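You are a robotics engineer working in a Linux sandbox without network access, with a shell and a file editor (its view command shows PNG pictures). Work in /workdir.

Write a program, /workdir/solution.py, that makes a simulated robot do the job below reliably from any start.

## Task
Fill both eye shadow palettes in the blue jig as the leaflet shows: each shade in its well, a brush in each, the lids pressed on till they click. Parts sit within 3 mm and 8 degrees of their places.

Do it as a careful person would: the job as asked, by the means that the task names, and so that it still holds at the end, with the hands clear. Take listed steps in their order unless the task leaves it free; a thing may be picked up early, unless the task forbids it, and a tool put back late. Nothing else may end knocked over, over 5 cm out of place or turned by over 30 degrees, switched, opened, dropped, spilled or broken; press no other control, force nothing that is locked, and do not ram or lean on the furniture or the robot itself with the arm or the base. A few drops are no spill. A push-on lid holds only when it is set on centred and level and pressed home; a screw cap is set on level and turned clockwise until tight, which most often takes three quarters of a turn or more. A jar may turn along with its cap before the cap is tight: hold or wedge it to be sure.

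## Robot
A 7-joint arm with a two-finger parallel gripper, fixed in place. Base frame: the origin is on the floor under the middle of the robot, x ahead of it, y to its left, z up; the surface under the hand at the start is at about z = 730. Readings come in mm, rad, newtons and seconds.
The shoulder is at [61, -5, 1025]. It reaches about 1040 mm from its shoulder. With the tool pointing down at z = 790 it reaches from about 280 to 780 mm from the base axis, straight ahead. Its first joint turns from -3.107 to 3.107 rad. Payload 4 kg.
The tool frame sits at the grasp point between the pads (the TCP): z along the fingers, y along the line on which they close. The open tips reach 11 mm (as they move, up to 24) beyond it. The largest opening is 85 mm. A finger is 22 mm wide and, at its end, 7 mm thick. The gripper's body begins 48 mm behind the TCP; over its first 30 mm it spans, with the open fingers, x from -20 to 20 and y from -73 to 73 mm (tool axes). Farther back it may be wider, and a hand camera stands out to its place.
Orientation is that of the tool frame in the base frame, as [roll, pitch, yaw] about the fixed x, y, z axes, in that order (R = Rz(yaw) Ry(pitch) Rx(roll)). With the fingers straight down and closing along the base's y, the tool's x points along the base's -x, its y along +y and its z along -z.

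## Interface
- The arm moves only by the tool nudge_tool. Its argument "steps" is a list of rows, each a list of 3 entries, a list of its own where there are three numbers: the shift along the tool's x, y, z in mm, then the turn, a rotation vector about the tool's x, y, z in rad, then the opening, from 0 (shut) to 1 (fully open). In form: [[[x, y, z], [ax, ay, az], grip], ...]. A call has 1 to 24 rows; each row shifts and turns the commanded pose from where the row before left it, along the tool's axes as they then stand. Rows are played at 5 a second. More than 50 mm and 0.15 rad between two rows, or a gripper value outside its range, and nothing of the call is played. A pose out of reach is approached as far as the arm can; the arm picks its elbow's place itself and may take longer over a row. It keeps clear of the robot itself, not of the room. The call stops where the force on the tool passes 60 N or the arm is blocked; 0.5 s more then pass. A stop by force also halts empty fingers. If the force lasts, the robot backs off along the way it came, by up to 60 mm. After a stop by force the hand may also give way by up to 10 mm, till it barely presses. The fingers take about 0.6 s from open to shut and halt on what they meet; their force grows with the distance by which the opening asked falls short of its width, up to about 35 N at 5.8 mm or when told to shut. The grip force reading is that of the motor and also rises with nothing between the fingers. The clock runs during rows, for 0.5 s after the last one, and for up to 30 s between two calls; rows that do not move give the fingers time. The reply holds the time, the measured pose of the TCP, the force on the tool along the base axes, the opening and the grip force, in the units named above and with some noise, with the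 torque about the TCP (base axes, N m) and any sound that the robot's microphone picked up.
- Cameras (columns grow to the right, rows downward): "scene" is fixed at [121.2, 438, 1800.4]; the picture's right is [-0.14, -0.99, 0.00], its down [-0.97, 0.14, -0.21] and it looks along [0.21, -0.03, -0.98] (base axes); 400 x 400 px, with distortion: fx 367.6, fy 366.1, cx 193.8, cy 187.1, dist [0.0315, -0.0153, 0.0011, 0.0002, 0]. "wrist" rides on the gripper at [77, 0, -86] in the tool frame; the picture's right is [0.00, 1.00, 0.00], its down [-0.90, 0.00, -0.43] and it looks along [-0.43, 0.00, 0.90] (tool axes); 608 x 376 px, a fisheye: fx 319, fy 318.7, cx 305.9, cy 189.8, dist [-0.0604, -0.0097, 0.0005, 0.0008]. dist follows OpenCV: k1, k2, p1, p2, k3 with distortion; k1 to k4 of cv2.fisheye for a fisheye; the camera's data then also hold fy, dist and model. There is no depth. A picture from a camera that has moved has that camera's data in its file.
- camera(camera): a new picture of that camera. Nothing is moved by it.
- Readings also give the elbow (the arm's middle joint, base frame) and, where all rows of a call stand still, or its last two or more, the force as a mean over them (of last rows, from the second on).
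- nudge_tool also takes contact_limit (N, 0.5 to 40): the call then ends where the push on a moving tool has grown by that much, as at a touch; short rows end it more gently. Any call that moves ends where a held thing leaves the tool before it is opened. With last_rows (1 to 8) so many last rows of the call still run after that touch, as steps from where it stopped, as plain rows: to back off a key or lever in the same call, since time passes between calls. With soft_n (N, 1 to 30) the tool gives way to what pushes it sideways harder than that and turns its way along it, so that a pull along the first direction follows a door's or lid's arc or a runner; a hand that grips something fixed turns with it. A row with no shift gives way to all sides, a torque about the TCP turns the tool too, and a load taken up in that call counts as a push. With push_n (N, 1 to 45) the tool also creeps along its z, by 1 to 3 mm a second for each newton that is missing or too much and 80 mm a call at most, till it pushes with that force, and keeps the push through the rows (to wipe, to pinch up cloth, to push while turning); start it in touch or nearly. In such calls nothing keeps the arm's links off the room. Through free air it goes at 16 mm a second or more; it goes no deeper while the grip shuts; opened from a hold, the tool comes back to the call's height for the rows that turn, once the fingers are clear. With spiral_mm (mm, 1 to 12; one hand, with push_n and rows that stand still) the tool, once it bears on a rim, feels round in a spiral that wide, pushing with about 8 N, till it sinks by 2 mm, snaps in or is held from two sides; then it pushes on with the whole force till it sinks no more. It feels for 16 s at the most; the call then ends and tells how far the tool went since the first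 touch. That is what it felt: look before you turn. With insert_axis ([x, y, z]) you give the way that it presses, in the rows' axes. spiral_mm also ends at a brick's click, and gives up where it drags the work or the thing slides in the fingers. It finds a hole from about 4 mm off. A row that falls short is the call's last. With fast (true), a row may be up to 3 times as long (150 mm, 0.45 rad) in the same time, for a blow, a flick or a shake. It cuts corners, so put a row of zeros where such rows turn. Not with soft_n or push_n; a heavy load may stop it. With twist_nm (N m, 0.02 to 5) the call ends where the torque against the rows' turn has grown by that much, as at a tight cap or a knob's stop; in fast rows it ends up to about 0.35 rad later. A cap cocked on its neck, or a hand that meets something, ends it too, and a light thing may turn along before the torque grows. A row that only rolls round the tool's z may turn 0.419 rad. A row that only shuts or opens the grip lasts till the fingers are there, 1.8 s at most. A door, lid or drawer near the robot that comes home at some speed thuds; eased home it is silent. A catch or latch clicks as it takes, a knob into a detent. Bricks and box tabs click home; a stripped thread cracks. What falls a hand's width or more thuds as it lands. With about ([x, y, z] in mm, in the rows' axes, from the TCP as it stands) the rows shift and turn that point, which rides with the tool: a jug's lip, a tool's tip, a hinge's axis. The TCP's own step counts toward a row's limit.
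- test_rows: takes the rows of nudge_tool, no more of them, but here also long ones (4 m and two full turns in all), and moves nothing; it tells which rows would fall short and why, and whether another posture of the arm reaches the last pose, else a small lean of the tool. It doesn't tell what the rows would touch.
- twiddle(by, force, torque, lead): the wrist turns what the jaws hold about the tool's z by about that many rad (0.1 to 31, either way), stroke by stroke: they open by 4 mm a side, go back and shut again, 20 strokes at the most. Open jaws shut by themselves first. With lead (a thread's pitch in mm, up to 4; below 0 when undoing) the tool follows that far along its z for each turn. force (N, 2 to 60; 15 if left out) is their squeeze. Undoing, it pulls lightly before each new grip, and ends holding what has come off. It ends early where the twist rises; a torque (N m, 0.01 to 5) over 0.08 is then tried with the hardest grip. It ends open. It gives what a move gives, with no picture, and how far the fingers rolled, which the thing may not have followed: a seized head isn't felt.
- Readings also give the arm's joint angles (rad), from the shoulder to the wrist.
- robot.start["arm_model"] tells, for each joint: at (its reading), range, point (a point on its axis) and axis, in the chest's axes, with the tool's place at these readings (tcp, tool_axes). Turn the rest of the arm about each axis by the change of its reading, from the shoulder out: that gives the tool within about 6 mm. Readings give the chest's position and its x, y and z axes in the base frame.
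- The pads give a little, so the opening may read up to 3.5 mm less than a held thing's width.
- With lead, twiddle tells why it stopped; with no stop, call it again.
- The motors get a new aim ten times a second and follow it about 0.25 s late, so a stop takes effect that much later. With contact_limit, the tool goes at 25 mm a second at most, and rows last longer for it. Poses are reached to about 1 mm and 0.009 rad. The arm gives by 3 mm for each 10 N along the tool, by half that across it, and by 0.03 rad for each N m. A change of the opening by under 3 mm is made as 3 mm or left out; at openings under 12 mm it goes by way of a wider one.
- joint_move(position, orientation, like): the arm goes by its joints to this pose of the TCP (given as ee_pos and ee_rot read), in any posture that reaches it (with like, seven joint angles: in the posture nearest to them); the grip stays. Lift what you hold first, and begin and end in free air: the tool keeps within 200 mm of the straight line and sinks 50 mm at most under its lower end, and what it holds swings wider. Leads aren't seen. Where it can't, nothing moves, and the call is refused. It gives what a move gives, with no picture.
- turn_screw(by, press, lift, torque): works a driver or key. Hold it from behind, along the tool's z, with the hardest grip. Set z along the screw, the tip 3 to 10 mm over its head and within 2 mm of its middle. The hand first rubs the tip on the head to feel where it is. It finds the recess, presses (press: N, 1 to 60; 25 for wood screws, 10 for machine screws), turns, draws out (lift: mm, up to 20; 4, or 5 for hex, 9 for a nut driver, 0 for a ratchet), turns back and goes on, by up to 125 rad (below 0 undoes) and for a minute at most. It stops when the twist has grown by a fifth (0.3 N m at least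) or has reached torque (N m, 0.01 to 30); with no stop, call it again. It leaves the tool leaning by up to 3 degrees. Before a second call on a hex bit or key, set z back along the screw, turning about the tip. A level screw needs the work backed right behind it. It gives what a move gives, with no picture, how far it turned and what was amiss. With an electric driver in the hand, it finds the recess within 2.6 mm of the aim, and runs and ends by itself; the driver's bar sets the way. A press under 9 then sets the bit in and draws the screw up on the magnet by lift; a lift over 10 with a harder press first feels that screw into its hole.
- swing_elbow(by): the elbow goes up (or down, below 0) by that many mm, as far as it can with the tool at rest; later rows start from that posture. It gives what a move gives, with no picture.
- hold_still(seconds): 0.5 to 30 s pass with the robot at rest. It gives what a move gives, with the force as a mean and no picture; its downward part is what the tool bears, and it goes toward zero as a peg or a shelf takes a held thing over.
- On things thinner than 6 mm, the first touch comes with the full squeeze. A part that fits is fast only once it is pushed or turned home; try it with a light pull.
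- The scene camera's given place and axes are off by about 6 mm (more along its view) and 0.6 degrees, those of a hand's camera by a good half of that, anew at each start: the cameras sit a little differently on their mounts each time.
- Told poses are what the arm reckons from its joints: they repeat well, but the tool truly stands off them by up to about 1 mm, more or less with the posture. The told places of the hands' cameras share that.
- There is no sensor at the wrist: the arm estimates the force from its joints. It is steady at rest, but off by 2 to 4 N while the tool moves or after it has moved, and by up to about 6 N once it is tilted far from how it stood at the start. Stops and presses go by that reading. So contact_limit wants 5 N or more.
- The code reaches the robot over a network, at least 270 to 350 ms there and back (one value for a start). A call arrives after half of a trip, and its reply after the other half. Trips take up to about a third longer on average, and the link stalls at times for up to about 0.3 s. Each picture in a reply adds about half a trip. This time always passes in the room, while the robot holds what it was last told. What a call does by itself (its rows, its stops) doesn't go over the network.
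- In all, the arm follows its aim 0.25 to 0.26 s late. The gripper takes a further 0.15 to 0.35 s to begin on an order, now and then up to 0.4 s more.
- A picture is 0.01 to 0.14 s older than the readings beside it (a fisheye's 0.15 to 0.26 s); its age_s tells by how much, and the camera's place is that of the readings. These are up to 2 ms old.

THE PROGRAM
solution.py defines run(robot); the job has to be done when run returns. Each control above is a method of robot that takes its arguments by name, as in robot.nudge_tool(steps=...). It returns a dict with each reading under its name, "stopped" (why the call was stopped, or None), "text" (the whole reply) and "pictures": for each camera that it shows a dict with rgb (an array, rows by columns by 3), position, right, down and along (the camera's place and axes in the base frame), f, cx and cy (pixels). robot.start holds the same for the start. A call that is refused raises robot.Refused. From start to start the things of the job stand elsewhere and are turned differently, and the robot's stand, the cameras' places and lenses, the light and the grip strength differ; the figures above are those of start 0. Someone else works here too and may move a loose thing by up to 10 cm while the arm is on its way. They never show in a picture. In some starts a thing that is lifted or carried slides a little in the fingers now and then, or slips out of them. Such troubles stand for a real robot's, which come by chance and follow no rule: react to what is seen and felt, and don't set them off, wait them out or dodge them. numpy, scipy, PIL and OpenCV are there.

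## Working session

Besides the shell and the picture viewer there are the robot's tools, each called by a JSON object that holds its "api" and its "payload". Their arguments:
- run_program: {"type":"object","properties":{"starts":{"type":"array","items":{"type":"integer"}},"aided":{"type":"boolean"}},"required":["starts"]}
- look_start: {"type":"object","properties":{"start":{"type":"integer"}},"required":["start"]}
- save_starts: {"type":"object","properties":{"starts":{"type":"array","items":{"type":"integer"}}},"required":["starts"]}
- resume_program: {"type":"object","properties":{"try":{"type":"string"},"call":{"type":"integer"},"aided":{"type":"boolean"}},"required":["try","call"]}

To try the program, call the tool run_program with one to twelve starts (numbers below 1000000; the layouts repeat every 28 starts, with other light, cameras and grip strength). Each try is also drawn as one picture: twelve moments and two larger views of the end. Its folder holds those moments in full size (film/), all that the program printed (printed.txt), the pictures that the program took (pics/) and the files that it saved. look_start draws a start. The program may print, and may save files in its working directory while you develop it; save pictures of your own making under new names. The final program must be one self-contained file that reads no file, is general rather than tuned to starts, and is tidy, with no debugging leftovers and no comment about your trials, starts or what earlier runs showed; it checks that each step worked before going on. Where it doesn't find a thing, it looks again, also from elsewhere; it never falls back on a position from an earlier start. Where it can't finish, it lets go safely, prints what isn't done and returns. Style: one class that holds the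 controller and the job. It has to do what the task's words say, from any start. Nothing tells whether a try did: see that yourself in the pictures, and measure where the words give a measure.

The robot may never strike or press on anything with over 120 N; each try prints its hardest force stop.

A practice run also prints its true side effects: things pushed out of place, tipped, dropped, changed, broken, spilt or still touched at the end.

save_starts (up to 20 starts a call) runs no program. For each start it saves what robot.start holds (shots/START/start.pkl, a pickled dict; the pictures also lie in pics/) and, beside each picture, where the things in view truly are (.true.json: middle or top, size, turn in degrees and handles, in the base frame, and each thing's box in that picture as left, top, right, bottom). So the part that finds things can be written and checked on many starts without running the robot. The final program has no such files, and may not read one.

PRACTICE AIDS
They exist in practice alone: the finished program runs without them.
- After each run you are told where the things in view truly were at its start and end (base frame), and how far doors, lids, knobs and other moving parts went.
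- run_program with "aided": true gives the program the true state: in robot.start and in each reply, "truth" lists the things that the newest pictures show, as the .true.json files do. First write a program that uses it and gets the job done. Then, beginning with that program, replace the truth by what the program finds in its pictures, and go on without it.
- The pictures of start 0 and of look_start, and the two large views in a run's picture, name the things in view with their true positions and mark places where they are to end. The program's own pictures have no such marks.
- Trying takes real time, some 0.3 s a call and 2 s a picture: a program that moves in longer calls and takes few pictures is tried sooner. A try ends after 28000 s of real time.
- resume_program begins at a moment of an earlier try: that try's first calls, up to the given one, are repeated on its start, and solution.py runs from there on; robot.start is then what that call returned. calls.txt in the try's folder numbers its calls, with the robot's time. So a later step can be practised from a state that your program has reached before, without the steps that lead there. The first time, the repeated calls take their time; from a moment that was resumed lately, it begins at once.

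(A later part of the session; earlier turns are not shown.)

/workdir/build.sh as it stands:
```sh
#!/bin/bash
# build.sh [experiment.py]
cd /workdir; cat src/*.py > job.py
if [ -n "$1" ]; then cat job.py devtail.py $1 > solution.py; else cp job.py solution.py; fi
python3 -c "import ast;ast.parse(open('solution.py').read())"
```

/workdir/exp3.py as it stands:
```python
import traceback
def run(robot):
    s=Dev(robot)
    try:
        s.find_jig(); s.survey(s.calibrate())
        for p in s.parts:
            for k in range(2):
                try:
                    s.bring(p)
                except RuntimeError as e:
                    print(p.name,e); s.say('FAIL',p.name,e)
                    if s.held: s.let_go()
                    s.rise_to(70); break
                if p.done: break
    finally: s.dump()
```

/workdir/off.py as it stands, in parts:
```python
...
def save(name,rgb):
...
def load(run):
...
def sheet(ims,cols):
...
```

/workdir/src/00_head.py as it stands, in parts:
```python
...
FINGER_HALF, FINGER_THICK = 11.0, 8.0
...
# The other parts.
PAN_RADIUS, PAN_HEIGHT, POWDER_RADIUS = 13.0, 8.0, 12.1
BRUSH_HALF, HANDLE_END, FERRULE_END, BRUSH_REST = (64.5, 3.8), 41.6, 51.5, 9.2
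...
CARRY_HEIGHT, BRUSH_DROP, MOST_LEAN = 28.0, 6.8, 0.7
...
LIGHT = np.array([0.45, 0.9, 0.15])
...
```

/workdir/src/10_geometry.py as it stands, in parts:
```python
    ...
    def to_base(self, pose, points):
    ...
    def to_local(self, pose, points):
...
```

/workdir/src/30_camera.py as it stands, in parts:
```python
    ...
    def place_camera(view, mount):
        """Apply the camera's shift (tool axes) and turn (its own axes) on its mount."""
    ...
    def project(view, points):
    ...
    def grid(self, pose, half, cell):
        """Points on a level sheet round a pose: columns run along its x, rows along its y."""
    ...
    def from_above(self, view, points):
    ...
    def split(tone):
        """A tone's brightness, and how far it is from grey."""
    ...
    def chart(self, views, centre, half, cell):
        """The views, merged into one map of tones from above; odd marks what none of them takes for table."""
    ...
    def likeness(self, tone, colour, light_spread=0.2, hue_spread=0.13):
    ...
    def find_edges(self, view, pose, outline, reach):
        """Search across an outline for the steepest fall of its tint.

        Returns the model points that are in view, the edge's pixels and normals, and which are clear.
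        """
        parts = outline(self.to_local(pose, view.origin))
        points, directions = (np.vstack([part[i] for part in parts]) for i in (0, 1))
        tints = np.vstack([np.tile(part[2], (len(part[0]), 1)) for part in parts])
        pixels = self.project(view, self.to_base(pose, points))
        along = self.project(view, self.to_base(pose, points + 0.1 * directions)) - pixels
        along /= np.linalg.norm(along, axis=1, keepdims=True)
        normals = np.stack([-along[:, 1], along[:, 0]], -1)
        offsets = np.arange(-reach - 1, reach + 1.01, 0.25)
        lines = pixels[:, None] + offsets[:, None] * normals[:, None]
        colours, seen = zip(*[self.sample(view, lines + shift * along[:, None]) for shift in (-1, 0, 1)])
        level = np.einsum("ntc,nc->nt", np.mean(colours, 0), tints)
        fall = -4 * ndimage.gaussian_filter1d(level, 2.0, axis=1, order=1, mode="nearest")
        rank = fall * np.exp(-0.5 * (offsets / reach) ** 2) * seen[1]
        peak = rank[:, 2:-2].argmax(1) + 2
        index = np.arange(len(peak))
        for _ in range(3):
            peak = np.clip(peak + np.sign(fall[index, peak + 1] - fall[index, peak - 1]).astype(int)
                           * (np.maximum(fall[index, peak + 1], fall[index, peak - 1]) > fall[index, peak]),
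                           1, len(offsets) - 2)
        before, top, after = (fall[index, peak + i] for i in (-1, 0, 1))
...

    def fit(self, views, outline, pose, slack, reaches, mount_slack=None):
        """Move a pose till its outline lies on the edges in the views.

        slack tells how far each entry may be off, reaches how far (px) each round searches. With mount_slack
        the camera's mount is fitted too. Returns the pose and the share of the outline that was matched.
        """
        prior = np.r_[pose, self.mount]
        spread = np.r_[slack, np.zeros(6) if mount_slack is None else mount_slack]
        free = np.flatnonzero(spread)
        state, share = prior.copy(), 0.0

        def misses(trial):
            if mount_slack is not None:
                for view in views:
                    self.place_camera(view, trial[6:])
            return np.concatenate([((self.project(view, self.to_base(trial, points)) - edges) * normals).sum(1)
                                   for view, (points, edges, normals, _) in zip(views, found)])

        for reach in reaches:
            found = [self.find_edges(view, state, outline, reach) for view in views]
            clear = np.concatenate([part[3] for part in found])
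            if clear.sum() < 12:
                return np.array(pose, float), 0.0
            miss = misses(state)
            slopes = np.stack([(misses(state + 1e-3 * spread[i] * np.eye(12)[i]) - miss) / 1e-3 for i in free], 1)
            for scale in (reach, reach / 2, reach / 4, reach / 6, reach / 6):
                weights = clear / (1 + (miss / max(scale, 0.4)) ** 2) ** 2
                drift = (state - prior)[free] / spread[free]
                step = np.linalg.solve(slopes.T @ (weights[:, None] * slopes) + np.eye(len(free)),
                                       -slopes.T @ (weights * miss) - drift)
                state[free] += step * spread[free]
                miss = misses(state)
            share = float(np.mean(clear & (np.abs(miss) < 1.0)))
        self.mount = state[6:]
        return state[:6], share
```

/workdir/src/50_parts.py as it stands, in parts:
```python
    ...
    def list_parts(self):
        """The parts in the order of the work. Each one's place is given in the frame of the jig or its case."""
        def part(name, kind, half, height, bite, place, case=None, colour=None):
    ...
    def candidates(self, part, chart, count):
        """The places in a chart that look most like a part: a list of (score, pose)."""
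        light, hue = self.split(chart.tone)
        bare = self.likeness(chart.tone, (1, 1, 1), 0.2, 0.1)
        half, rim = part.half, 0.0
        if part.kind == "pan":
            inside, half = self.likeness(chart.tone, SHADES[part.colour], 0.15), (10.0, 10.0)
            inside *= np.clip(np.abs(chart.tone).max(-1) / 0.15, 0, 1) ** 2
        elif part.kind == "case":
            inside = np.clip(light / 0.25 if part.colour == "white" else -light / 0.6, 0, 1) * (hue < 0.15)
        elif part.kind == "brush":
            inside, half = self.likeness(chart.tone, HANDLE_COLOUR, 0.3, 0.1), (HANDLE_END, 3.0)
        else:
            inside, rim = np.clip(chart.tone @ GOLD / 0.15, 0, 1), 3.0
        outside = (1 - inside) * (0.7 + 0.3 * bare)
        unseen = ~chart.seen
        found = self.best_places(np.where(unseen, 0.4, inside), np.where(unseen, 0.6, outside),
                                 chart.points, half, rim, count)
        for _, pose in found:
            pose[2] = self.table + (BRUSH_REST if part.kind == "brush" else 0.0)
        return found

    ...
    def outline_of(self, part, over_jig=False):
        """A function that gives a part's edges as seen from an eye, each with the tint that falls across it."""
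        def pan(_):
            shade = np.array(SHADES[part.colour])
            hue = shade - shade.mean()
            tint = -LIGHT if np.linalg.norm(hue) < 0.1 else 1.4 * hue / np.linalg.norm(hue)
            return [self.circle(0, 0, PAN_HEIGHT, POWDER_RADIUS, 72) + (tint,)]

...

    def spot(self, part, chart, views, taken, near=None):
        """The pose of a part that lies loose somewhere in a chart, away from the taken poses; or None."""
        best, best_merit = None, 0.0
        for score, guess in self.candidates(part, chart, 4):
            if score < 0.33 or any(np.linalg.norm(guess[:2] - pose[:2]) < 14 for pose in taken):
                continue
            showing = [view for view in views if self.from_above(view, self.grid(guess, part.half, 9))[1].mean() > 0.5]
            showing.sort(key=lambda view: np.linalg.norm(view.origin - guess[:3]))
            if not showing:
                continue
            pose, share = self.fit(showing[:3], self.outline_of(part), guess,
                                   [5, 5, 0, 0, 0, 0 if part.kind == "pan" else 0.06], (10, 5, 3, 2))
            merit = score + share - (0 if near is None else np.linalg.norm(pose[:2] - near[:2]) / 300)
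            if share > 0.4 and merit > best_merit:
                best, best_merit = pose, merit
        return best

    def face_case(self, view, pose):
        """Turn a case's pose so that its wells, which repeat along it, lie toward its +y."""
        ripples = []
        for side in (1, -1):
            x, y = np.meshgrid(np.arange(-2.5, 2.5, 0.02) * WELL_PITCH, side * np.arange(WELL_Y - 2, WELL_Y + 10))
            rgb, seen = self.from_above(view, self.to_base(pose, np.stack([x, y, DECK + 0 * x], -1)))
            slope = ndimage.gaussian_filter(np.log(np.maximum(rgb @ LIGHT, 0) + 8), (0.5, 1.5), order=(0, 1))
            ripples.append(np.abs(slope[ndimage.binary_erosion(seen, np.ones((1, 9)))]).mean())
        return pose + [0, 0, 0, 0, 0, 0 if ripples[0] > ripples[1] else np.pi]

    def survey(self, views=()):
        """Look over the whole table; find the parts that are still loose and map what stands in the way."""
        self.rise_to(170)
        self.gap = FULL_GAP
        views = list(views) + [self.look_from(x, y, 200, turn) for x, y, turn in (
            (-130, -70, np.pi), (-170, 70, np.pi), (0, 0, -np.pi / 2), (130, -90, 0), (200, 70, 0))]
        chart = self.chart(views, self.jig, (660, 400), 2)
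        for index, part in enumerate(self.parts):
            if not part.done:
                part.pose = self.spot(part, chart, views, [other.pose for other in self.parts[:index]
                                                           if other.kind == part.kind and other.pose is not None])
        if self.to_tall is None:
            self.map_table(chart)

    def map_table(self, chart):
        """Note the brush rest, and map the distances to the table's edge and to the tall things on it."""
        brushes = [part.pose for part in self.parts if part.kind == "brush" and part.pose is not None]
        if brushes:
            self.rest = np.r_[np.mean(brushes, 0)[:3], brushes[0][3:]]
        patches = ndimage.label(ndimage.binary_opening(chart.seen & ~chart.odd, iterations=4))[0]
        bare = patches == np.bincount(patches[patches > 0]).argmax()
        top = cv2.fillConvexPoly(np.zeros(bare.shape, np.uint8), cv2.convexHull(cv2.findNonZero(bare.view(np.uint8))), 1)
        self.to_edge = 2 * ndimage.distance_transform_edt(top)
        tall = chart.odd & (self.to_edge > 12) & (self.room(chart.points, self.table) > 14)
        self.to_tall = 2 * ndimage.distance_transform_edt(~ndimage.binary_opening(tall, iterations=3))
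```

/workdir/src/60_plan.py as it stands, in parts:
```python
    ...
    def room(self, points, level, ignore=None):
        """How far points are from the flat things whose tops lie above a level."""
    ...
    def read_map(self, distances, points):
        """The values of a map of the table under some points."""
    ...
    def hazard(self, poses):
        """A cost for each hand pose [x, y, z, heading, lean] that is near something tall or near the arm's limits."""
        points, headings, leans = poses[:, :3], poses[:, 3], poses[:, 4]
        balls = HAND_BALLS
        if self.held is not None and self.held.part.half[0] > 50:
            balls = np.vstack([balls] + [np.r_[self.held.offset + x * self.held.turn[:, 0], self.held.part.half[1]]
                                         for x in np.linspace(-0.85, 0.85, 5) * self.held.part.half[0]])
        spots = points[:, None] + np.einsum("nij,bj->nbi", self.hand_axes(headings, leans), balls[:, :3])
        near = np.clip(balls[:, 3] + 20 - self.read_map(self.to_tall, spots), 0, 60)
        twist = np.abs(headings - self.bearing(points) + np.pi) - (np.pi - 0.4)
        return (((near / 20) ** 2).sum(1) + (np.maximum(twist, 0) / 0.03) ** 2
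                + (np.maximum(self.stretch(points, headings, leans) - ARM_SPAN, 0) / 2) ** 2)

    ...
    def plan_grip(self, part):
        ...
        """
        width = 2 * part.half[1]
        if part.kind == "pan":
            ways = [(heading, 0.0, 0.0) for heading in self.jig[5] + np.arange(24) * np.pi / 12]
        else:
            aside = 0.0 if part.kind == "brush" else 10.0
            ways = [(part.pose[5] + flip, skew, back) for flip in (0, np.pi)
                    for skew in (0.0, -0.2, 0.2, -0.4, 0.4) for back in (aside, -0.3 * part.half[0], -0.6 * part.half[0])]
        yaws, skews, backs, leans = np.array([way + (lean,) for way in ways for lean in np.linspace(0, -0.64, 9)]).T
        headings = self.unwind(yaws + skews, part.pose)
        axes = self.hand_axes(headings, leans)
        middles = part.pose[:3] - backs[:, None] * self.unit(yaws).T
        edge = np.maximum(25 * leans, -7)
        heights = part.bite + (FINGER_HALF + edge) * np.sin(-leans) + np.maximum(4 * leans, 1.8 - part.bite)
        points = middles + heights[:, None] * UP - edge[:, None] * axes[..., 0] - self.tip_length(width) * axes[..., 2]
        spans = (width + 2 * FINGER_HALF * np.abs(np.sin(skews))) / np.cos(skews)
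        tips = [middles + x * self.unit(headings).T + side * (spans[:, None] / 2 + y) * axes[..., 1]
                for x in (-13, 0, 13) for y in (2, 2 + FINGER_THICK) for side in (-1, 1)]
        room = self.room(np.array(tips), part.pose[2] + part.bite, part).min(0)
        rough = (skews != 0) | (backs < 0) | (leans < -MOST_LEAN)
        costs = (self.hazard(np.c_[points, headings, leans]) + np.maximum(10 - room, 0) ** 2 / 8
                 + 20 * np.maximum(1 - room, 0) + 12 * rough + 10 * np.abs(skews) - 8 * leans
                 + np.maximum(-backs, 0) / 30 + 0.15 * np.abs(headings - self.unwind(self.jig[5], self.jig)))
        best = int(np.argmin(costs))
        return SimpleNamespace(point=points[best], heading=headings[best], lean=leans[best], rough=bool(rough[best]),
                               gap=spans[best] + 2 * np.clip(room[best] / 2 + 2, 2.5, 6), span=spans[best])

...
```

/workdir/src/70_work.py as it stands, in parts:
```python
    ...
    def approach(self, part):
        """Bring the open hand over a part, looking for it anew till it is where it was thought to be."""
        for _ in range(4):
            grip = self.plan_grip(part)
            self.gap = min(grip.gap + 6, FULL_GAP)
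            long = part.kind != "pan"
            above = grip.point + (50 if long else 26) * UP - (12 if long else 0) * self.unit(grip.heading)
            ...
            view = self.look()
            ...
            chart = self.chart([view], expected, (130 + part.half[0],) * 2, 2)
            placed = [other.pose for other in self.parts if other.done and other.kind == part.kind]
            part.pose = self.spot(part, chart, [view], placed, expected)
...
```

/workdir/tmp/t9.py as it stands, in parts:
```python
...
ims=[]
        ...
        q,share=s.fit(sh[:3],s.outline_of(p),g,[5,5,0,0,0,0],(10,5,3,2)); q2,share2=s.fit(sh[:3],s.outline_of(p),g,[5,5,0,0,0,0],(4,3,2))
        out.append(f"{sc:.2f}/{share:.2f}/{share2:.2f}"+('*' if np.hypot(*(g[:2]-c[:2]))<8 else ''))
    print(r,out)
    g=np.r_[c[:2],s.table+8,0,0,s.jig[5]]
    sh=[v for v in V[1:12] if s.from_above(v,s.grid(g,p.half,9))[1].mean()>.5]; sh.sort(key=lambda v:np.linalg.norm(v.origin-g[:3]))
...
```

View /workdir/tmp/a.png

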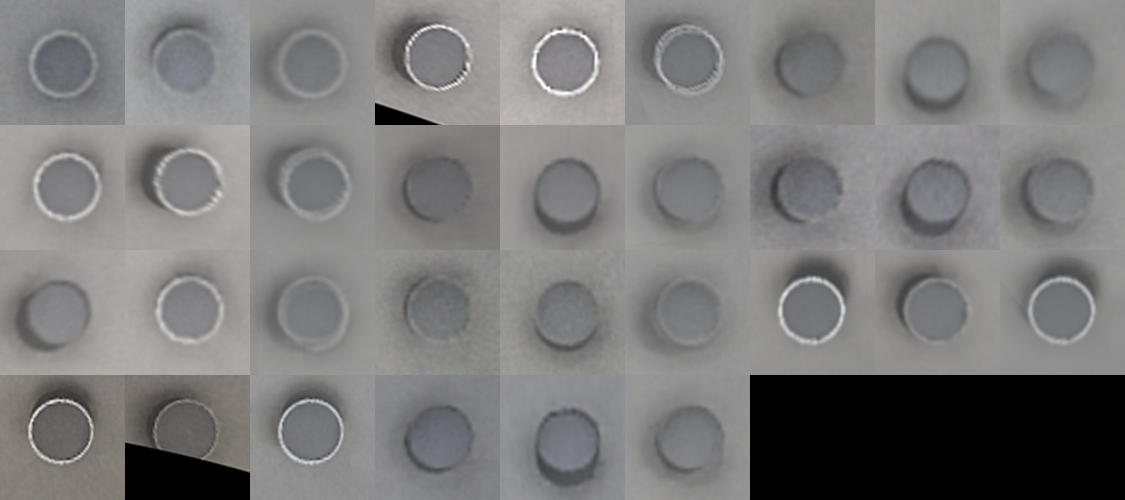

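```bash
cd /workdir && python3 - <<'E'
p='/workdir/src/30_camera.py'; t=open(p).read()
t=t.replace('''        level = np.einsum("ntc,nc->nt", np.mean(colours, 0), tints)
''','''        colours = np.mean(colours, 0)
        if tints.any():
            level = np.einsum("ntc,nc->nt", colours, tints)
        else:
            change = np.linalg.norm(colours - colours[:, :4].mean(1, keepdims=True), axis=-1)
            level = -40 * np.tanh(np.maximum.accumulate(change, 1) / 40)
''').replace('''steepest fall of its tint.
''','''steepest fall of its tint; with no tint, for the first change of colour.
''')
open(p,'w').write(t)
p='/workdir/src/50_parts.py'; t=open(p).read()
t=t.replace("tint = -LIGHT if np.linalg.norm(hue) < 0.1 else","tint = np.zeros(3) if np.linalg.norm(hue) < 0.1 else")
t=t.replace('''        outside = (1 - inside) * (0.7 + 0.3 * bare)
''','''        outside = (1 - inside) * (0.6 + 0.4 * bare)
''')
t=t.replace("np.where(unseen, 0.4, inside), np.where(unseen, 0.6, outside)","np.where(unseen, 0.3, inside), np.where(unseen, 0.5, outside)")
open(p,'w').write(t)
E
./build.sh exp3.py; python3 tmp/t9.py 006_start0 006_start3 006_start9 007_start{1,2,4,5,6,7,13,16}
cat > tmp/t1.py <<'E'
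import sys; sys.path.insert(0,'/workdir')
from off import *
for r in ('006_start0','006_start3','006_start9'):
  s,V=load(r); P={p.colour:p for p in s.list_parts() if p.kind=='pan'}
  for v in V[12:]:
    t=[t for t in v.truth if t['name']==v.tag][0]; n=v.tag.split()[0]; out=[]
    p0=np.r_[t['centre'][:2],s.table,0,0,0]
    for o in (s.outline_of(P[n]),s.outline_of(P['grey'])):
        p,sh=s.fit([v],o,p0,[5,5,0,0,0,0],(10,5,3,2)); p2,_=s.fit([v],o,p,[5,5,10,0,0,0],(2,2)); p3,_=s.fit([v],o,p,[5,5,10,.2,.2,0],(2,2))
        out.append(f"{((p-p0)[:3]@v.tool)[:2]} {sh:.2f} dz {p2[2]-s.table:.1f} tilt {np.degrees(p3[3:5]).round(1)}")
    print(r[4:],n,' | '.join(out))
E
python3 tmp/t1.py
```

```text
006_start0 ['0.61/0.62/0.62*', '0.48/0.67/0.31', '0.46/0.19/0.20', '0.45/0.41/0.33']
006_start3 ['0.66/0.61/0.61*', '0.45/0.27/0.25', '0.42/0.48/0.51', '0.40/0.18/0.18']
006_start9 ['0.52/0.73/0.66*', '0.49/0.57/0.43', '0.45/0.39/0.40', '0.44/0.74/0.41']
007_start1 ['0.63/0.54/0.54*', '0.45/0.24/0.28', '0.44/0.15/0.08', '0.42/0.33/0.33']
007_start2 ['0.52/0.54/0.58*', '0.50/0.20/0.22', '0.48/0.16/0.12', '0.46/0.19/0.28']
007_start4 ['0.49/0.62/0.62*', '0.40/0.44/0.41', '0.40/0.30/0.39', '0.39/0.28/0.24']
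007_start5 ['0.63/0.54/0.54*', '0.52/0.16/0.20', '0.51/0.49/0.33', '0.50/0.44/0.50']
007_start6 ['0.58/0.33/0.40', '0.54/0.50/0.65*', '0.48/0.21/0.19', '0.44/0.56/0.47']
007_start7 ['0.72/0.63/0.63*', '0.47/0.38/0.19', '0.44/0.20/0.34', '0.44/0.68/0.45']
007_start13 ['0.63/0.65/0.65*', '0.42/0.40/0.40', '0.42/0.31/0.32', '0.41/0.48/0.45']
007_start16 ['0.56/0.62/0.60*', '0.45/0.17/0.14', '0.45/0.37/0.28', '0.45/0.40/0.41']
start0 cream [-0.21  0.3 ] 0.97 dz 0.8 tilt [0.9 0.5] | [ 0.12 -0.09] 0.71 dz -2.9 tilt [1.7 1.6]
start0 pink [0.21 0.43] 1.00 dz -0.9 tilt [-0.2  0.2] | [0.94 0.1 ] 0.79 dz -2.4 tilt [ 0.7 -0.4]
start0 brown [0.58 0.58] 0.64 dz -3.4 tilt [1.7 0.3] | [0.15 0.58] 0.42 dz -6.0 tilt [0.8 1. ]
start0 grey [-0.23  0.89] 0.75 dz -2.4 tilt [0.6 0.1] | [-0.23  0.89] 0.75 dz -2.4 tilt [0.6 0.1]
start3 cream [ 0.41 -0.34] 1.00 dz -0.5 tilt [0.4 1.2] | [ 1.02 -0.01] 0.90 dz -1.8 tilt [-0.5  2.1]
start3 gold [-0.16 -0.82] 1.00 dz -1.7 tilt [0.2 0.5] | [-0.72 -0.92] 0.60 dz -4.4 tilt [0.5 1.3]
start3 pink [ 0.64 -1.  ] 1.00 dz -1.0 tilt [0.3 0.4] | [ 0.44 -1.01] 0.65 dz -4.4 tilt [-1.9  3.2]
start3 brown [-0.36 -0.58] 0.96 dz -2.3 tilt [-0.2  0.9] | [-0.9  -0.57] 0.69 dz -3.1 tilt [-0.3  1.2]
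start3 grey [-0.66 -1.06] 0.94 dz -0.5 tilt [1.1 0.5] | [-0.66 -1.06] 0.94 dz -0.5 tilt [1.1 0.5]
start3 black [-0.3  -1.09] 0.53 dz -3.6 tilt [0.5 1.1] | [-0.3  -1.09] 0.53 dz -3.6 tilt [0.5 1.1]
start9 cream [-0.28  0.61] 0.99 dz -0.9 tilt [-0.1  0.9] | [-0.45  0.01] 0.67 dz 2.5 tilt [-0.4  4.8]
start9 brown [-0.89  0.41] 0.53 dz -4.2 tilt [-0.1  0.9] | [-1.35  0.38] 0.42 dz -6.3 tilt [0.1 1.2]
start9 grey [-0.89  0.57] 0.69 dz -2.9 tilt [0.9 0.3] | [-0.89  0.57] 0.69 dz -2.9 tilt [0.9 0.3]
start9 black [-0.76  0.7 ] 0.40 dz -6.7 tilt [0.4 0.9] | [-0.76  0.7 ] 0.40 dz -6.7 tilt [0.4 0.9]
```

```bash
cd /workdir && python3 - <<'E'
p='/workdir/src/30_camera.py'; t=open(p).read()
a=t.index("    def fit(")
t=t[:a]+'''    def fit(self, views, outline, pose, slack, reaches, mount_slack=None):
        """Move a pose till its outline lies on the edges in the views.

        slack tells how far each entry may be off, reaches how far (px) each round searches. With mount_slack
        the camera's mount is fitted too, and always by how much blur swells the outline. Returns the pose and
        the share of the outline that was matched.
        """
        prior = np.r_[pose, self.mount, 0.0]
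        spread = np.r_[slack, np.zeros(6) if mount_slack is None else mount_slack, 0.4]
        free = np.flatnonzero(spread)
        state, share = prior.copy(), 0.0

        def misses(trial):
            if mount_slack is not None:
                for view in views:
                    self.place_camera(view, trial[6:12])
            return trial[12] + np.concatenate([
                ((self.project(view, self.to_base(trial, points)) - edges) * normals).sum(1)
                for view, (points, edges, normals, _) in zip(views, found)])

        for reach in reaches:
            found = [self.find_edges(view, state, outline, reach) for view in views]
            clear = np.concatenate([part[3] for part in found])
            if clear.sum() < 12:
                return np.array(pose, float), 0.0
            miss = misses(state)
            slopes = np.stack([(misses(state + 1e-3 * spread * np.eye(13)[i]) - miss) / 1e-3 for i in free], 1)
            for scale in (reach, reach / 2, reach / 4, reach / 6, reach / 6):
                weights = clear / (1 + (miss / max(scale, 0.6)) ** 2) ** 2
                drift = (state - prior)[free] / spread[free]
                step = np.linalg.solve(slopes.T @ (weights[:, None] * slopes) + np.eye(len(free)),
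                                       -slopes.T @ (weights * miss) - drift)
                state[free] += step * spread[free]
                state[12] = np.clip(state[12], -1.2, 1.2)
                miss = misses(state)
            share = float(np.mean(clear & (np.abs(miss) < 1.0)))
        self.mount = state[6:12]
        return state[:6], share
'''
t=t.replace("-40 * np.tanh(np.maximum.accumulate(change, 1) / 40)","-60 * np.tanh(np.maximum.accumulate(change, 1) / 60)")
open(p,'w').write(t)
p='/workdir/src/50_parts.py'; t=open(p).read()
t=t.replace('''            hue = shade - shade.mean()
            tint = np.zeros(3) if np.linalg.norm(hue) < 0.1 else 1.4 * hue / np.linalg.norm(hue)
''','''            hue = shade - shade.mean()
            tint = {"black": -LIGHT, "grey": np.zeros(3)}.get(part.colour, 1.4 * hue / np.linalg.norm(hue))
''')
open(p,'w').write(t)
p='/workdir/src/00_head.py'; t=open(p).read().replace("13.0, 8.0, 12.1","13.0, 8.0, 12.0"); open(p,'w').write(t)
p='/workdir/tmp/t9.py'; t=open(p).read()
t=t.replace("""('*' if np.hypot(*(g[:2]-c[:2]))<8 else ''))""","""('*' if np.hypot(*(g[:2]-c[:2]))<8 else '(%d,%d)'%tuple(s.to_local(s.jig,g[:3])[:2])))
        ims.append(np.exp(s.chart(V[1:12],g,(50,50),1).tone)*140)""")
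t=t[:t.index("    g=np.r_[c[:2]")]+"save('tmp/a.png',sheet(ims,12))\n"
open(p,'w').write(t)
E
./build.sh exp3.py; python3 tmp/t9.py 006_start0 006_start3 006_start9 007_start{1,2,4,5,6,7,13,16}; python3 tmp/t1.py | cut -d'|' -f1
```

```text
006_start0 ['0.61/0.85/0.86*', '0.48/0.38/0.44(186,4)', '0.46/0.33/0.46(222,66)', '0.45/0.43/0.42(552,-42)']
006_start3 ['0.66/0.75/0.75*', '0.45/0.26/0.29(-77,377)', '0.42/0.49/0.54(492,-25)', '0.40/0.34/0.19(300,269)']
006_start9 ['0.52/0.78/0.76*', '0.49/0.60/0.44(588,-53)', '0.45/0.38/0.38(490,-26)', '0.44/0.76/0.41(248,-127)']
007_start1 ['0.63/0.79/0.79*', '0.45/0.23/0.30(144,311)', '0.44/0.17/0.10(159,283)', '0.42/0.78/0.57(493,-26)']
007_start2 ['0.52/0.67/0.66*', '0.50/0.27/0.28(235,276)', '0.48/0.34/0.26(232,130)', '0.46/0.22/0.24(-8,-96)']
007_start4 ['0.49/0.75/0.70*', '0.40/0.56/0.56(492,-26)', '0.40/0.51/0.41(-229,144)', '0.39/0.52/0.57(-338,38)']
007_start5 ['0.63/0.54/0.55*', '0.52/0.27/0.21(288,274)', '0.51/0.45/0.71(522,212)', '0.50/0.47/0.48(460,234)']
007_start6 ['0.58/0.61/0.65(-270,354)', '0.54/0.50/0.65*', '0.48/0.39/0.51(264,63)', '0.44/0.68/0.32(454,234)']
007_start7 ['0.72/0.91/0.91*', '0.47/0.39/0.37(219,240)', '0.44/0.51/0.67(-194,216)', '0.44/0.50/0.38(522,210)']
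007_start13 ['0.63/0.94/0.94*', '0.42/0.31/0.46(-78,300)', '0.42/0.38/0.37(-124,300)', '0.41/0.48/0.44(490,-22)']
007_start16 ['0.56/0.65/0.64*', '0.45/0.33/0.30(244,135)', '0.45/0.43/0.36(176,251)', '0.45/0.42/0.39(520,208)']
start0 cream [-0.19  0.27] 1.00 dz 1.6 tilt [0.9 0.6] 
start0 pink [0.21 0.43] 1.00 dz 0.1 tilt [-0.1  0.3] 
start0 brown [0.88 0.81] 1.00 dz -2.3 tilt [1.7 0.2] 
start0 grey [0.03 0.91] 1.00 dz -0.9 tilt [0.7 0.1] 
start3 cream [ 0.42 -0.33] 1.00 dz 0.5 tilt [0.5 1.3] 
start3 gold [-0.09 -0.84] 1.00 dz -0.5 tilt [0.1 0.4] 
start3 pink [ 0.65 -0.97] 1.00 dz 0.1 tilt [0.3 0.3] 
start3 brown [-0.35 -0.54] 1.00 dz -1.0 tilt [-0.2  0.7] 
start3 grey [-0.6  -1.06] 0.97 dz 0.9 tilt [1.  0.4] 
start3 black [ 0.09 -1.1 ] 1.00 dz 0.0 tilt [0.4 0.7] 
start9 cream [-0.26  0.65] 1.00 dz 0.2 tilt [-0.   0.8] 
start9 brown [-0.45  0.42] 0.97 dz -2.9 tilt [-0.   0.6] 
start9 grey [-0.57  0.7 ] 1.00 dz -1.3 tilt [0.8 0.2] 
start9 black [-0.14  0.98] 1.00 dz -1.4 tilt [0.2 0.2] 
```

View /workdir/tmp/a.png

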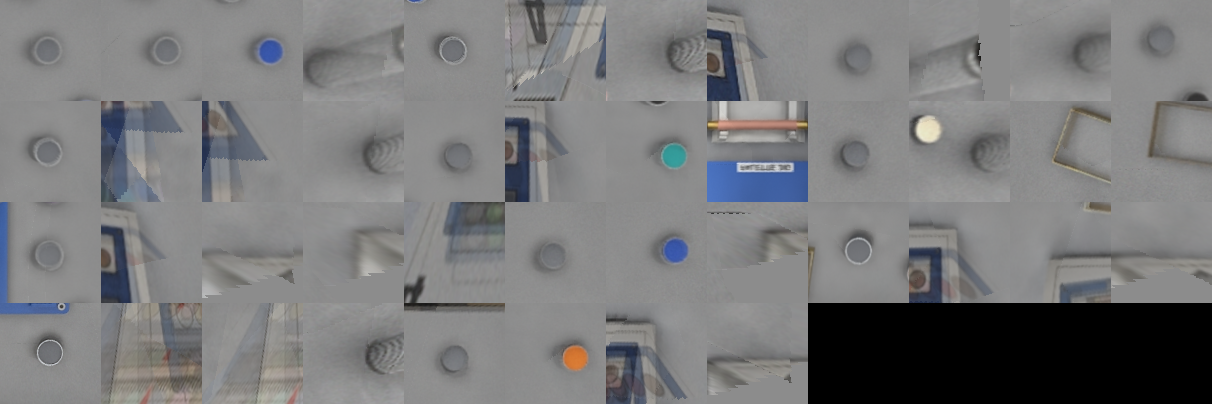

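```bash
cd /workdir && python3 - <<'E'
p='/workdir/src/50_parts.py'; t=open(p).read()
t=t.replace('''            merit = score + share - (0 if near is None else np.linalg.norm(pose[:2] - near[:2]) / 300)
''','''            merit = score + share - (0 if near is None else np.linalg.norm(pose[:2] - near[:2]) / 300)
            if part.kind == "pan":
                merit += 0.6 * self.stands_free(chart, pose)
''')
t=t.replace('''    def spot(self, part''','''    def stands_free(self, chart, pose):
        """How much the worst side of a pan's surroundings looks like bare table, from 0 to 1."""
        x, y, _ = np.moveaxis(chart.points - pose[:3], -1, 0)
        ring = np.abs(np.hypot(x, y) - 20) < 2.5
        sectors = (np.arctan2(y, x)[ring] // (np.pi / 4)).astype(int) % 8
        bare = self.likeness(chart.tone[ring], (1, 1, 1), 0.15, 0.05) * chart.seen[ring]
        return (np.bincount(sectors, bare, 8) / np.maximum(np.bincount(sectors, minlength=8), 1)).min()

    def spot(self, part''')
open(p,'w').write(t)
p='/workdir/tmp/t9.py'; t=open(p).read()
t=t.replace("{share2:.2f}","{s.stands_free(C,q):.2f}={sc+share+.6*s.stands_free(C,q):.2f}").replace("        ims.append","        #ims.append").replace("save('tmp","#save('tmp")
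open(p,'w').write(t)
p='/workdir/src/60_plan.py'; t=open(p).read()
t=t.replace("near = np.clip(balls[:, 3] + 20 - self.read_map(self.to_tall, spots), 0, 60)","near = np.clip(balls[:, 3] + 8 - self.read_map(self.to_tall, spots), 0, 60)").replace("((near / 20) ** 2)","((near / 12) ** 2)").replace("- 8 * leans","- 10 * leans")
open(p,'w').write(t)
E
./build.sh exp3.py; python3 tmp/t9.py 006_start0 006_start3 006_start9 007_start{1,2,4,5,6,7,13,16}; python3 tmp/t8.py 006_start0 006_start3 006_start9 007_start{1,2,4,5,6,7,13,16}
```

```text
006_start0 ['0.61/0.85/0.39=1.69*', '0.48/0.38/0.70=1.28(186,4)', '0.46/0.33/0.00=0.79(222,66)', '0.45/0.43/0.29=1.05(552,-42)']
006_start3 ['0.66/0.75/0.28=1.58*', '0.45/0.26/0.34=0.91(-77,377)', '0.42/0.49/0.14=0.99(492,-25)', '0.40/0.34/0.60=1.09(300,269)']
006_start9 ['0.52/0.78/0.35=1.51*', '0.49/0.60/0.00=1.09(588,-53)', '0.45/0.38/0.04=0.85(490,-26)', '0.44/0.76/0.51=1.51(248,-127)']
007_start1 ['0.63/0.79/0.28=1.59*', '0.45/0.23/0.32=0.87(144,311)', '0.44/0.17/0.03=0.62(159,283)', '0.42/0.78/0.17=1.30(493,-26)']
007_start2 ['0.52/0.67/0.77=1.65*', '0.50/0.27/0.34=0.97(235,276)', '0.48/0.34/0.00=0.82(232,130)', '0.46/0.22/0.24=0.82(-8,-96)']
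007_start4 ['0.49/0.75/0.28=1.41*', '0.40/0.56/0.02=0.97(492,-26)', '0.40/0.51/0.43=1.17(-229,144)', '0.39/0.52/0.38=1.13(-338,38)']
007_start5 ['0.63/0.54/0.57=1.51*', '0.52/0.27/0.48=1.08(288,274)', '0.51/0.45/0.23=1.10(522,212)', '0.50/0.47/0.33=1.17(460,234)']
007_start6 ['0.58/0.61/0.54=1.51(-270,354)', '0.54/0.50/0.41=1.30*', '0.48/0.39/0.07=0.91(264,63)', '0.44/0.68/0.00=1.12(454,234)']
007_start7 ['0.72/0.91/0.27=1.79*', '0.47/0.39/0.00=0.87(219,240)', '0.44/0.51/0.34=1.15(-194,216)', '0.44/0.50/0.00=0.94(522,210)']
007_start13 ['0.63/0.94/0.56=1.91*', '0.42/0.31/0.00=0.73(-78,300)', '0.42/0.38/0.53=1.12(-124,300)', '0.41/0.48/0.05=0.93(490,-22)']
007_start16 ['0.56/0.65/0.76=1.66*', '0.45/0.33/0.01=0.79(244,135)', '0.45/0.43/0.00=0.88(176,251)', '0.45/0.42/0.41=1.11(520,208)']
start0 17s green e2 l-0.32 g38 hz0 | purple e1 l-0.08 g38 hz0 | black e1 l-0.16 g38 hz3 | gold e2 l-0.16 g38 hz2 | orange e3 l0.00 g38 hz0 | lid black e0 l-0.64 g68 hz0
start3 16s black e3 l0.00 g68 hz0 | cream e1 l-0.64 g38 hz0 | orange e1 l-0.16 g38 hz0 | brush white e3 l0.00 g20 hz0 | lid white e0 l-0.32 g68 hz0
start9 17s grey e3 l0.00 g38 hz0 | purple e3 l-0.64 g38 hz1 | gold e2 l-0.08 g38 hz0 | lid black e0 l-0.64 g82 ROUGH span70 hz14 | lid white e0 l-0.16 g68 hz0
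start1 16s teal e2 l-0.16 g38 hz0 | orange e3 l0.00 g38 hz0 | pink e2 l-0.64 g38 hz0
start2 16s red e2 l-0.08 g38 hz5 | lid black e0 l-0.40 g68 hz0
start4 16s green e2 l-0.08 g38 hz0 | blue e2 l-0.24 g38 hz0 | cream e0 l-0.16 g38 hz4 | brush black e3 l0.00 g20 hz0 | brush white e3 l0.00 g20 hz0 | lid black e0 l-0.16 g68 hz2
start5 16s orange e2 l-0.08 g38 hz0 | red e0 l-0.56 g38 hz0 | lid black e0 l-0.56 g74 ROUGH span62 hz0 | lid white e0 l-0.08 g68 hz0
start6 16s grey e646 l-0.64 g38 hz3752 | green e1 l-0.24 g38 hz0 | black e1 l-0.16 g38 hz0 | lid black e0 l-0.40 g82 ROUGH span70 hz2
start7 16s white e3 l0.00 g68 hz0 | cream e1 l-0.08 g38 hz0 | red e3 l0.00 g38 hz0 | lid black e0 l-0.24 g68 hz11
start13 17s teal e1 l-0.48 g38 hz1 | brush black e3 l0.00 g20 hz0 | lid black e0 l-0.32 g68 hz0
start16 16s lid black e0 l-0.64 g68 ROUGH span56 hz0
```

```bash
cd /workdir && python3 - <<'E'
p='/workdir/src/50_parts.py'; t=open(p).read()
a=t.index("    def stands_free"); b=t.index("    def face_case")
t=t[:a]+'''    def spot(self, part, chart, views, others, near=None):
        """The pose of a part that lies loose somewhere in a chart, apart from the others; or None."""
        best, best_merit = None, 0.0
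        for score, guess in self.candidates(part, chart, 6 if part.kind == "pan" else 3):
            showing = [view for view in views if self.from_above(view, self.grid(guess, part.half, 9))[1].mean() > 0.5]
            if (score < 0.3 or not showing or any(np.linalg.norm(guess[:2] - other.pose[:2]) < 20 for other in others)
                    or self.to_tall is not None and self.read_map(self.to_tall, guess[None, :3])[0] < 16):
                continue
            showing.sort(key=lambda view: np.linalg.norm(view.origin - guess[:3]))
            pose, share = self.fit(showing[:3], self.outline_of(part), guess,
                                   [5, 5, 0, 0, 0, 0 if part.kind == "pan" else 0.06], (10, 5, 3, 2))
            merit = score + share - 0.2 * (self.room(pose[:3], self.table, part) < 0)
            if near is not None:
                merit -= np.linalg.norm(pose[:2] - near[:2]) / 300
            if share > 0.4 and merit > best_merit:
                best, best_merit = pose, merit
        return best

'''+t[b:]
a=t.index("        for index, part in enumerate(self.parts):"); b=t.index("    def map_table")
t=t[:a]+'''        loose = [part for part in self.parts if not part.done]
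        for part in loose:
            part.pose = None
        # The grey pan is easily taken for a shadow, so it is sought among what all else leaves over.
        for part in sorted(loose, key=lambda part: part.colour == "grey"):
            if part.colour == "grey" and self.to_tall is None:
                self.map_table(chart)
            part.pose = self.spot(part, chart, views, [other for other in self.parts
                                                       if other.kind == part.kind and other.pose is not None])

'''+t[b:]
t=t.replace('''        self.to_tall = 2 * ndimage.distance_transform_edt(~ndimage.binary_opening(tall, iterations=3))
''','''        blobs = ndimage.label(ndimage.binary_opening(tall, iterations=2))[0]
        self.to_tall = 2 * ndimage.distance_transform_edt((blobs == 0) | (np.bincount(blobs.ravel())[blobs] < 500))
''')
open(p,'w').write(t)
p='/workdir/src/70_work.py'; t=open(p).read()
t=t.replace("placed = [other.pose for other","placed = [other for other")
open(p,'w').write(t)
p='/workdir/src/60_plan.py'; t=open(p).read()
t=t.replace("np.linspace(0, -0.64, 9)","0.08 * np.arange(-8, 4)")
t=t.replace('''        edge = np.maximum(25 * leans, -7)
        heights = part.bite + (FINGER_HALF + edge) * np.sin(-leans) + np.maximum(4 * leans, 1.8 - part.bite)
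''','''        edge, slant = np.clip(25 * leans, -7, 7), np.abs(leans)
        heights = np.maximum(part.bite - 4 * slant, 1.8) + (FINGER_HALF - np.abs(edge)) * np.sin(slant)
''').replace("(leans < -MOST_LEAN)","(slant > MOST_LEAN)").replace("- 10 * leans","+ 10 * slant")
open(p,'w').write(t)
E
./build.sh exp3.py; python3 tmp/t8.py 006_start0 006_start3 006_start9 007_start{1,2,4,5,6,7,13,16}
```

```text
start0 17s green e2 l-0.32 g38 hz0 | purple e1 l-0.08 g38 hz0 | orange e3 l0.00 g38 hz0 | lid black e0 l-0.64 g68 hz0
start3 16s black e3 l0.00 g68 hz0 | brush white e3 l0.00 g20 hz0
start9 17s purple e3 l-0.64 g38 hz1 | gold e2 l-0.08 g38 hz0 | lid black e0 l-0.64 g82 ROUGH span70 hz14 | lid white e0 l-0.16 g68 hz0
start1 16s orange e3 l0.00 g38 hz0
start2 14s lid black e0 l-0.40 g68 hz0
start4 14s blue e2 l-0.24 g38 hz0 | brush black e3 l0.00 g20 hz0 | brush white e3 l0.00 g20 hz0
start5 14s lid black e0 l-0.56 g74 ROUGH span62 hz0 | lid white e0 l-0.08 g68 hz0
start6 14s lid black e0 l-0.40 g82 ROUGH span70 hz2
start7 13s white e3 l0.00 g68 hz0 | cream e1 l-0.08 g38 hz0 | red e3 l0.00 g38 hz0 | lid black e0 l-0.24 g68 hz11
start13 13s teal e1 l-0.48 g38 hz1 | brush black e3 l0.00 g20 hz0
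start16 14s lid black e0 l-0.64 g68 ROUGH span56 hz0
```

View /workdir/tmp/a.png

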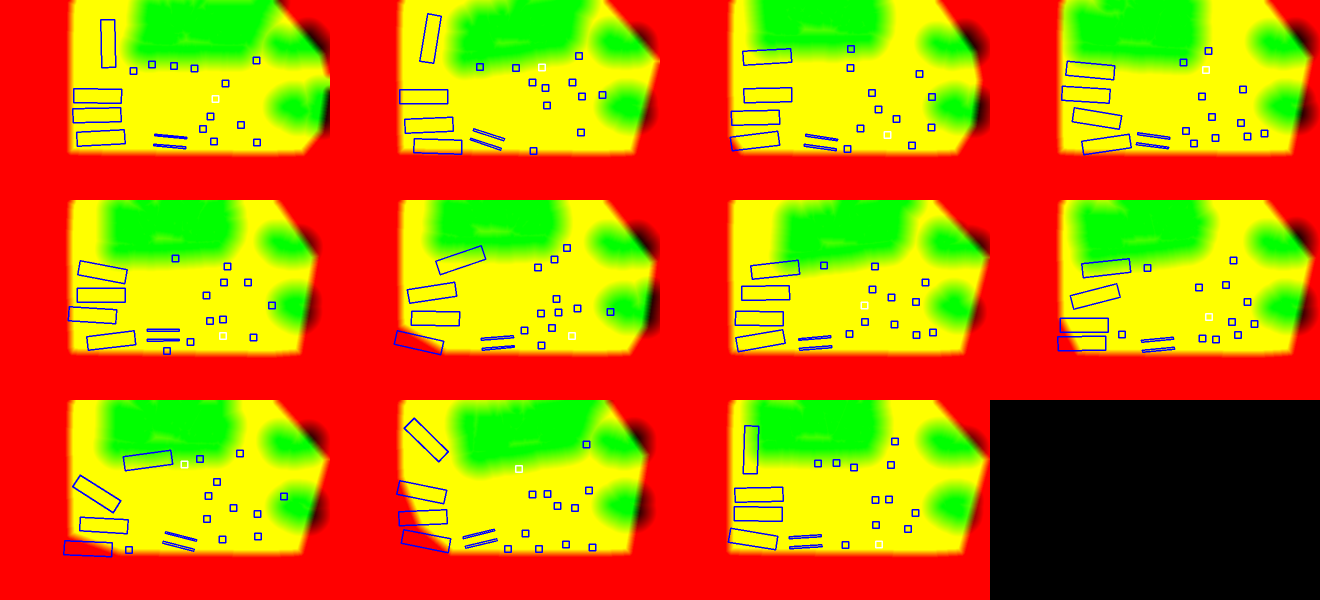

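{"api": "run_program", "payload": {"starts": [1], "aided": true}}

```text
start 1: the program ran to its end; ended at 477 s after 286 calls; force stops 0; side effects: none; picture: runs/008_start1/film.png
truly, at the start (base frame, mm): white palette case middle [147.0, 417.0, 735.0], turned -36.0 degrees; cream eye shadow middle [472.0, 126.0, 734.0], turned 177.0 degrees; gold eye shadow middle [569.0, 39.0, 734.0], turned -91.0 degrees; orange eye shadow middle [626.0, 1.0, 734.0], turned 170.0 degrees; pink eye shadow middle [598.0, 430.0, 734.0], turned -130.0 degrees; red eye shadow middle [523.0, 196.0, 734.0], turned 11.0 degrees; brown eye shadow middle [554.0, 282.0, 734.0], turned -33.0 degrees; double-ended brush middle [272.0, 281.0, 743.0], turned -53.0 degrees; black palette case middle [192.0, 517.0, 735.0], turned -54.0 degrees; grey eye shadow middle [641.0, 346.0, 734.0], turned -60.0 degrees; green eye shadow middle [687.0, 185.0, 734.0], turned 143.0 degrees; teal eye shadow middle [699.0, 393.0, 734.0], turned -80.0 degrees; blue eye shadow middle [589.0, 96.0, 734.0], turned 159.0 degrees; purple eye shadow middle [409.0, 229.0, 734.0], turned 35.0 degrees; black eye shadow middle [397.0, 170.0, 734.0], turned 144.0 degrees; double-ended brush middle [304.0, 305.0, 743.0], turned -53.0 degrees
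truly, at the end (base frame, mm): white palette case middle [379.0, 371.0, 741.0], turned -45.0 degrees; cream eye shadow middle [333.0, 431.0, 746.0], turned 178.0 degrees; gold eye shadow middle [354.0, 410.0, 746.0], turned -91.0 degrees; orange eye shadow middle [375.0, 389.0, 746.0], turned 169.0 degrees; pink eye shadow middle [396.0, 367.0, 746.0], turned 107.0 degrees; red eye shadow middle [418.0, 346.0, 746.0], turned 12.0 degrees; brown eye shadow middle [439.0, 325.0, 746.0], turned -37.0 degrees; double-ended brush middle [432.0, 424.0, 746.0], turned -45.0 degrees; black palette case middle [442.0, 436.0, 741.0], turned -45.0 degrees; grey eye shadow middle [641.0, 346.0, 734.0], turned -60.0 degrees; green eye shadow middle [417.0, 474.0, 746.0], turned 143.0 degrees; teal eye shadow middle [699.0, 393.0, 734.0], turned -80.0 degrees; blue eye shadow middle [459.0, 431.0, 746.0], turned 159.0 degrees; purple eye shadow middle [409.0, 229.0, 734.0], turned 35.0 degrees; black eye shadow middle [501.0, 389.0, 746.0], turned 144.0 degrees; double-ended brush middle [368.0, 360.0, 746.0], turned -45.0 degrees
grey pan it is no longer where it was
teal pan it is no longer where it was
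purple pan it is no longer where it was
20 0.052500893849092733 [-4.0, -5.5, 20.1] opening: 0.0
gripper_force: 22.6
joint angles: [0.902, 0.909, 0.105, 1.34, -0.106, 0.894, 1.585]
elbow: [269.9, 256.8, 1282.9]
joints allow a turn about the tool's z of: [5.236, -2.094]
chest position: [-0.5, -0.3, 1024.8]
chest axes: [[1.0, 0.0, 0.0004], [0.0, 1.0, 0.0004], [-0.0004, -0.0004, 1.0]]
32 -0.9474991061509073 [-8.3, -10.0, 32.3] gripper_force: 23.1
joint angles: [0.901, 0.913, 0.103, 1.339, -0.105, 0.894, 1.585]
elbow: [270.9, 257.9, 1281.9]
joints allow a turn about the tool's z of: [5.236, -2.094]
chest position: [-0.6, -0.6, 1024.8]
chest axes: [[1.0, 0.0, 0.0007], [0.0, 1.0, 0.0007], [-0.0007, -0.0007, 1.0]]
heard: snap
45 -1.1474991061509527 [-11.3, -13.5, 43.8] pening: 0.0
gripper_force: 22.5
joint angles: [0.899, 0.913, 0.101, 1.339, -0.103, 0.892, 1.583]
elbow: [272.0, 257.8, 1282.0]
joints allow a turn about the tool's z of: [5.236, -2.094]
chest position: [-0.8, -0.9, 1024.8]
chest axes: [[1.0, 0.0, 0.0009], [0.0, 1.0, 0.0009], [-0.0009, -0.0009, 1.0]]
lid of the black case a move was stopped (the arm fell short)
20 0.35250089384904726 [-3.0, -3.8, 21.2] pening: 0.0
gripper_force: 22.7
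joint angles: [0.892, 0.757, 0.056, 1.702, -0.063, 0.681, 1.548]
elbow: [246.1, 222.1, 1330.0]
joints allow a turn about the tool's z of: [5.411, -2.443]
chest position: [-0.3, -0.3, 1024.9]
chest axes: [[1.0, 0.0, 0.0003], [0.0, 1.0, 0.0004], [-0.0003, -0.0004, 1.0]]
32 -1.04749910615093 [-6.0, -7.2, 31.6] .0
gripper_force: 23.0
joint angles: [0.89, 0.761, 0.054, 1.7, -0.061, 0.681, 1.548]
elbow: [247.1, 222.0, 1329.1]
joints allow a turn about the tool's z of: [5.411, -2.443]
chest position: [-0.5, -0.5, 1024.9]
chest axes: [[1.0, 0.0, 0.0005], [0.0, 1.0, 0.0005], [-0.0005, -0.0005, 1.0]]
heard: snap
45 -1.2474991061509755 [-8.6, -10.4, 44.9] ]
opening: 0.0
gripper_force: 22.4
joint angles: [0.89, 0.761, 0.052, 1.7, -0.059, 0.677, 1.546]
elbow: [247.1, 222.0, 1329.1]
joints allow a turn about the tool's z of: [5.411, -2.443]
chest position: [-0.6, -0.7, 1024.9]
chest axes: [[1.0, 0.0, 0.0008], [0.0, 1.0, 0.0008], [-0.0008, -0.0008, 1.0]]
lid of the white case a move was stopped (the arm fell short)
```

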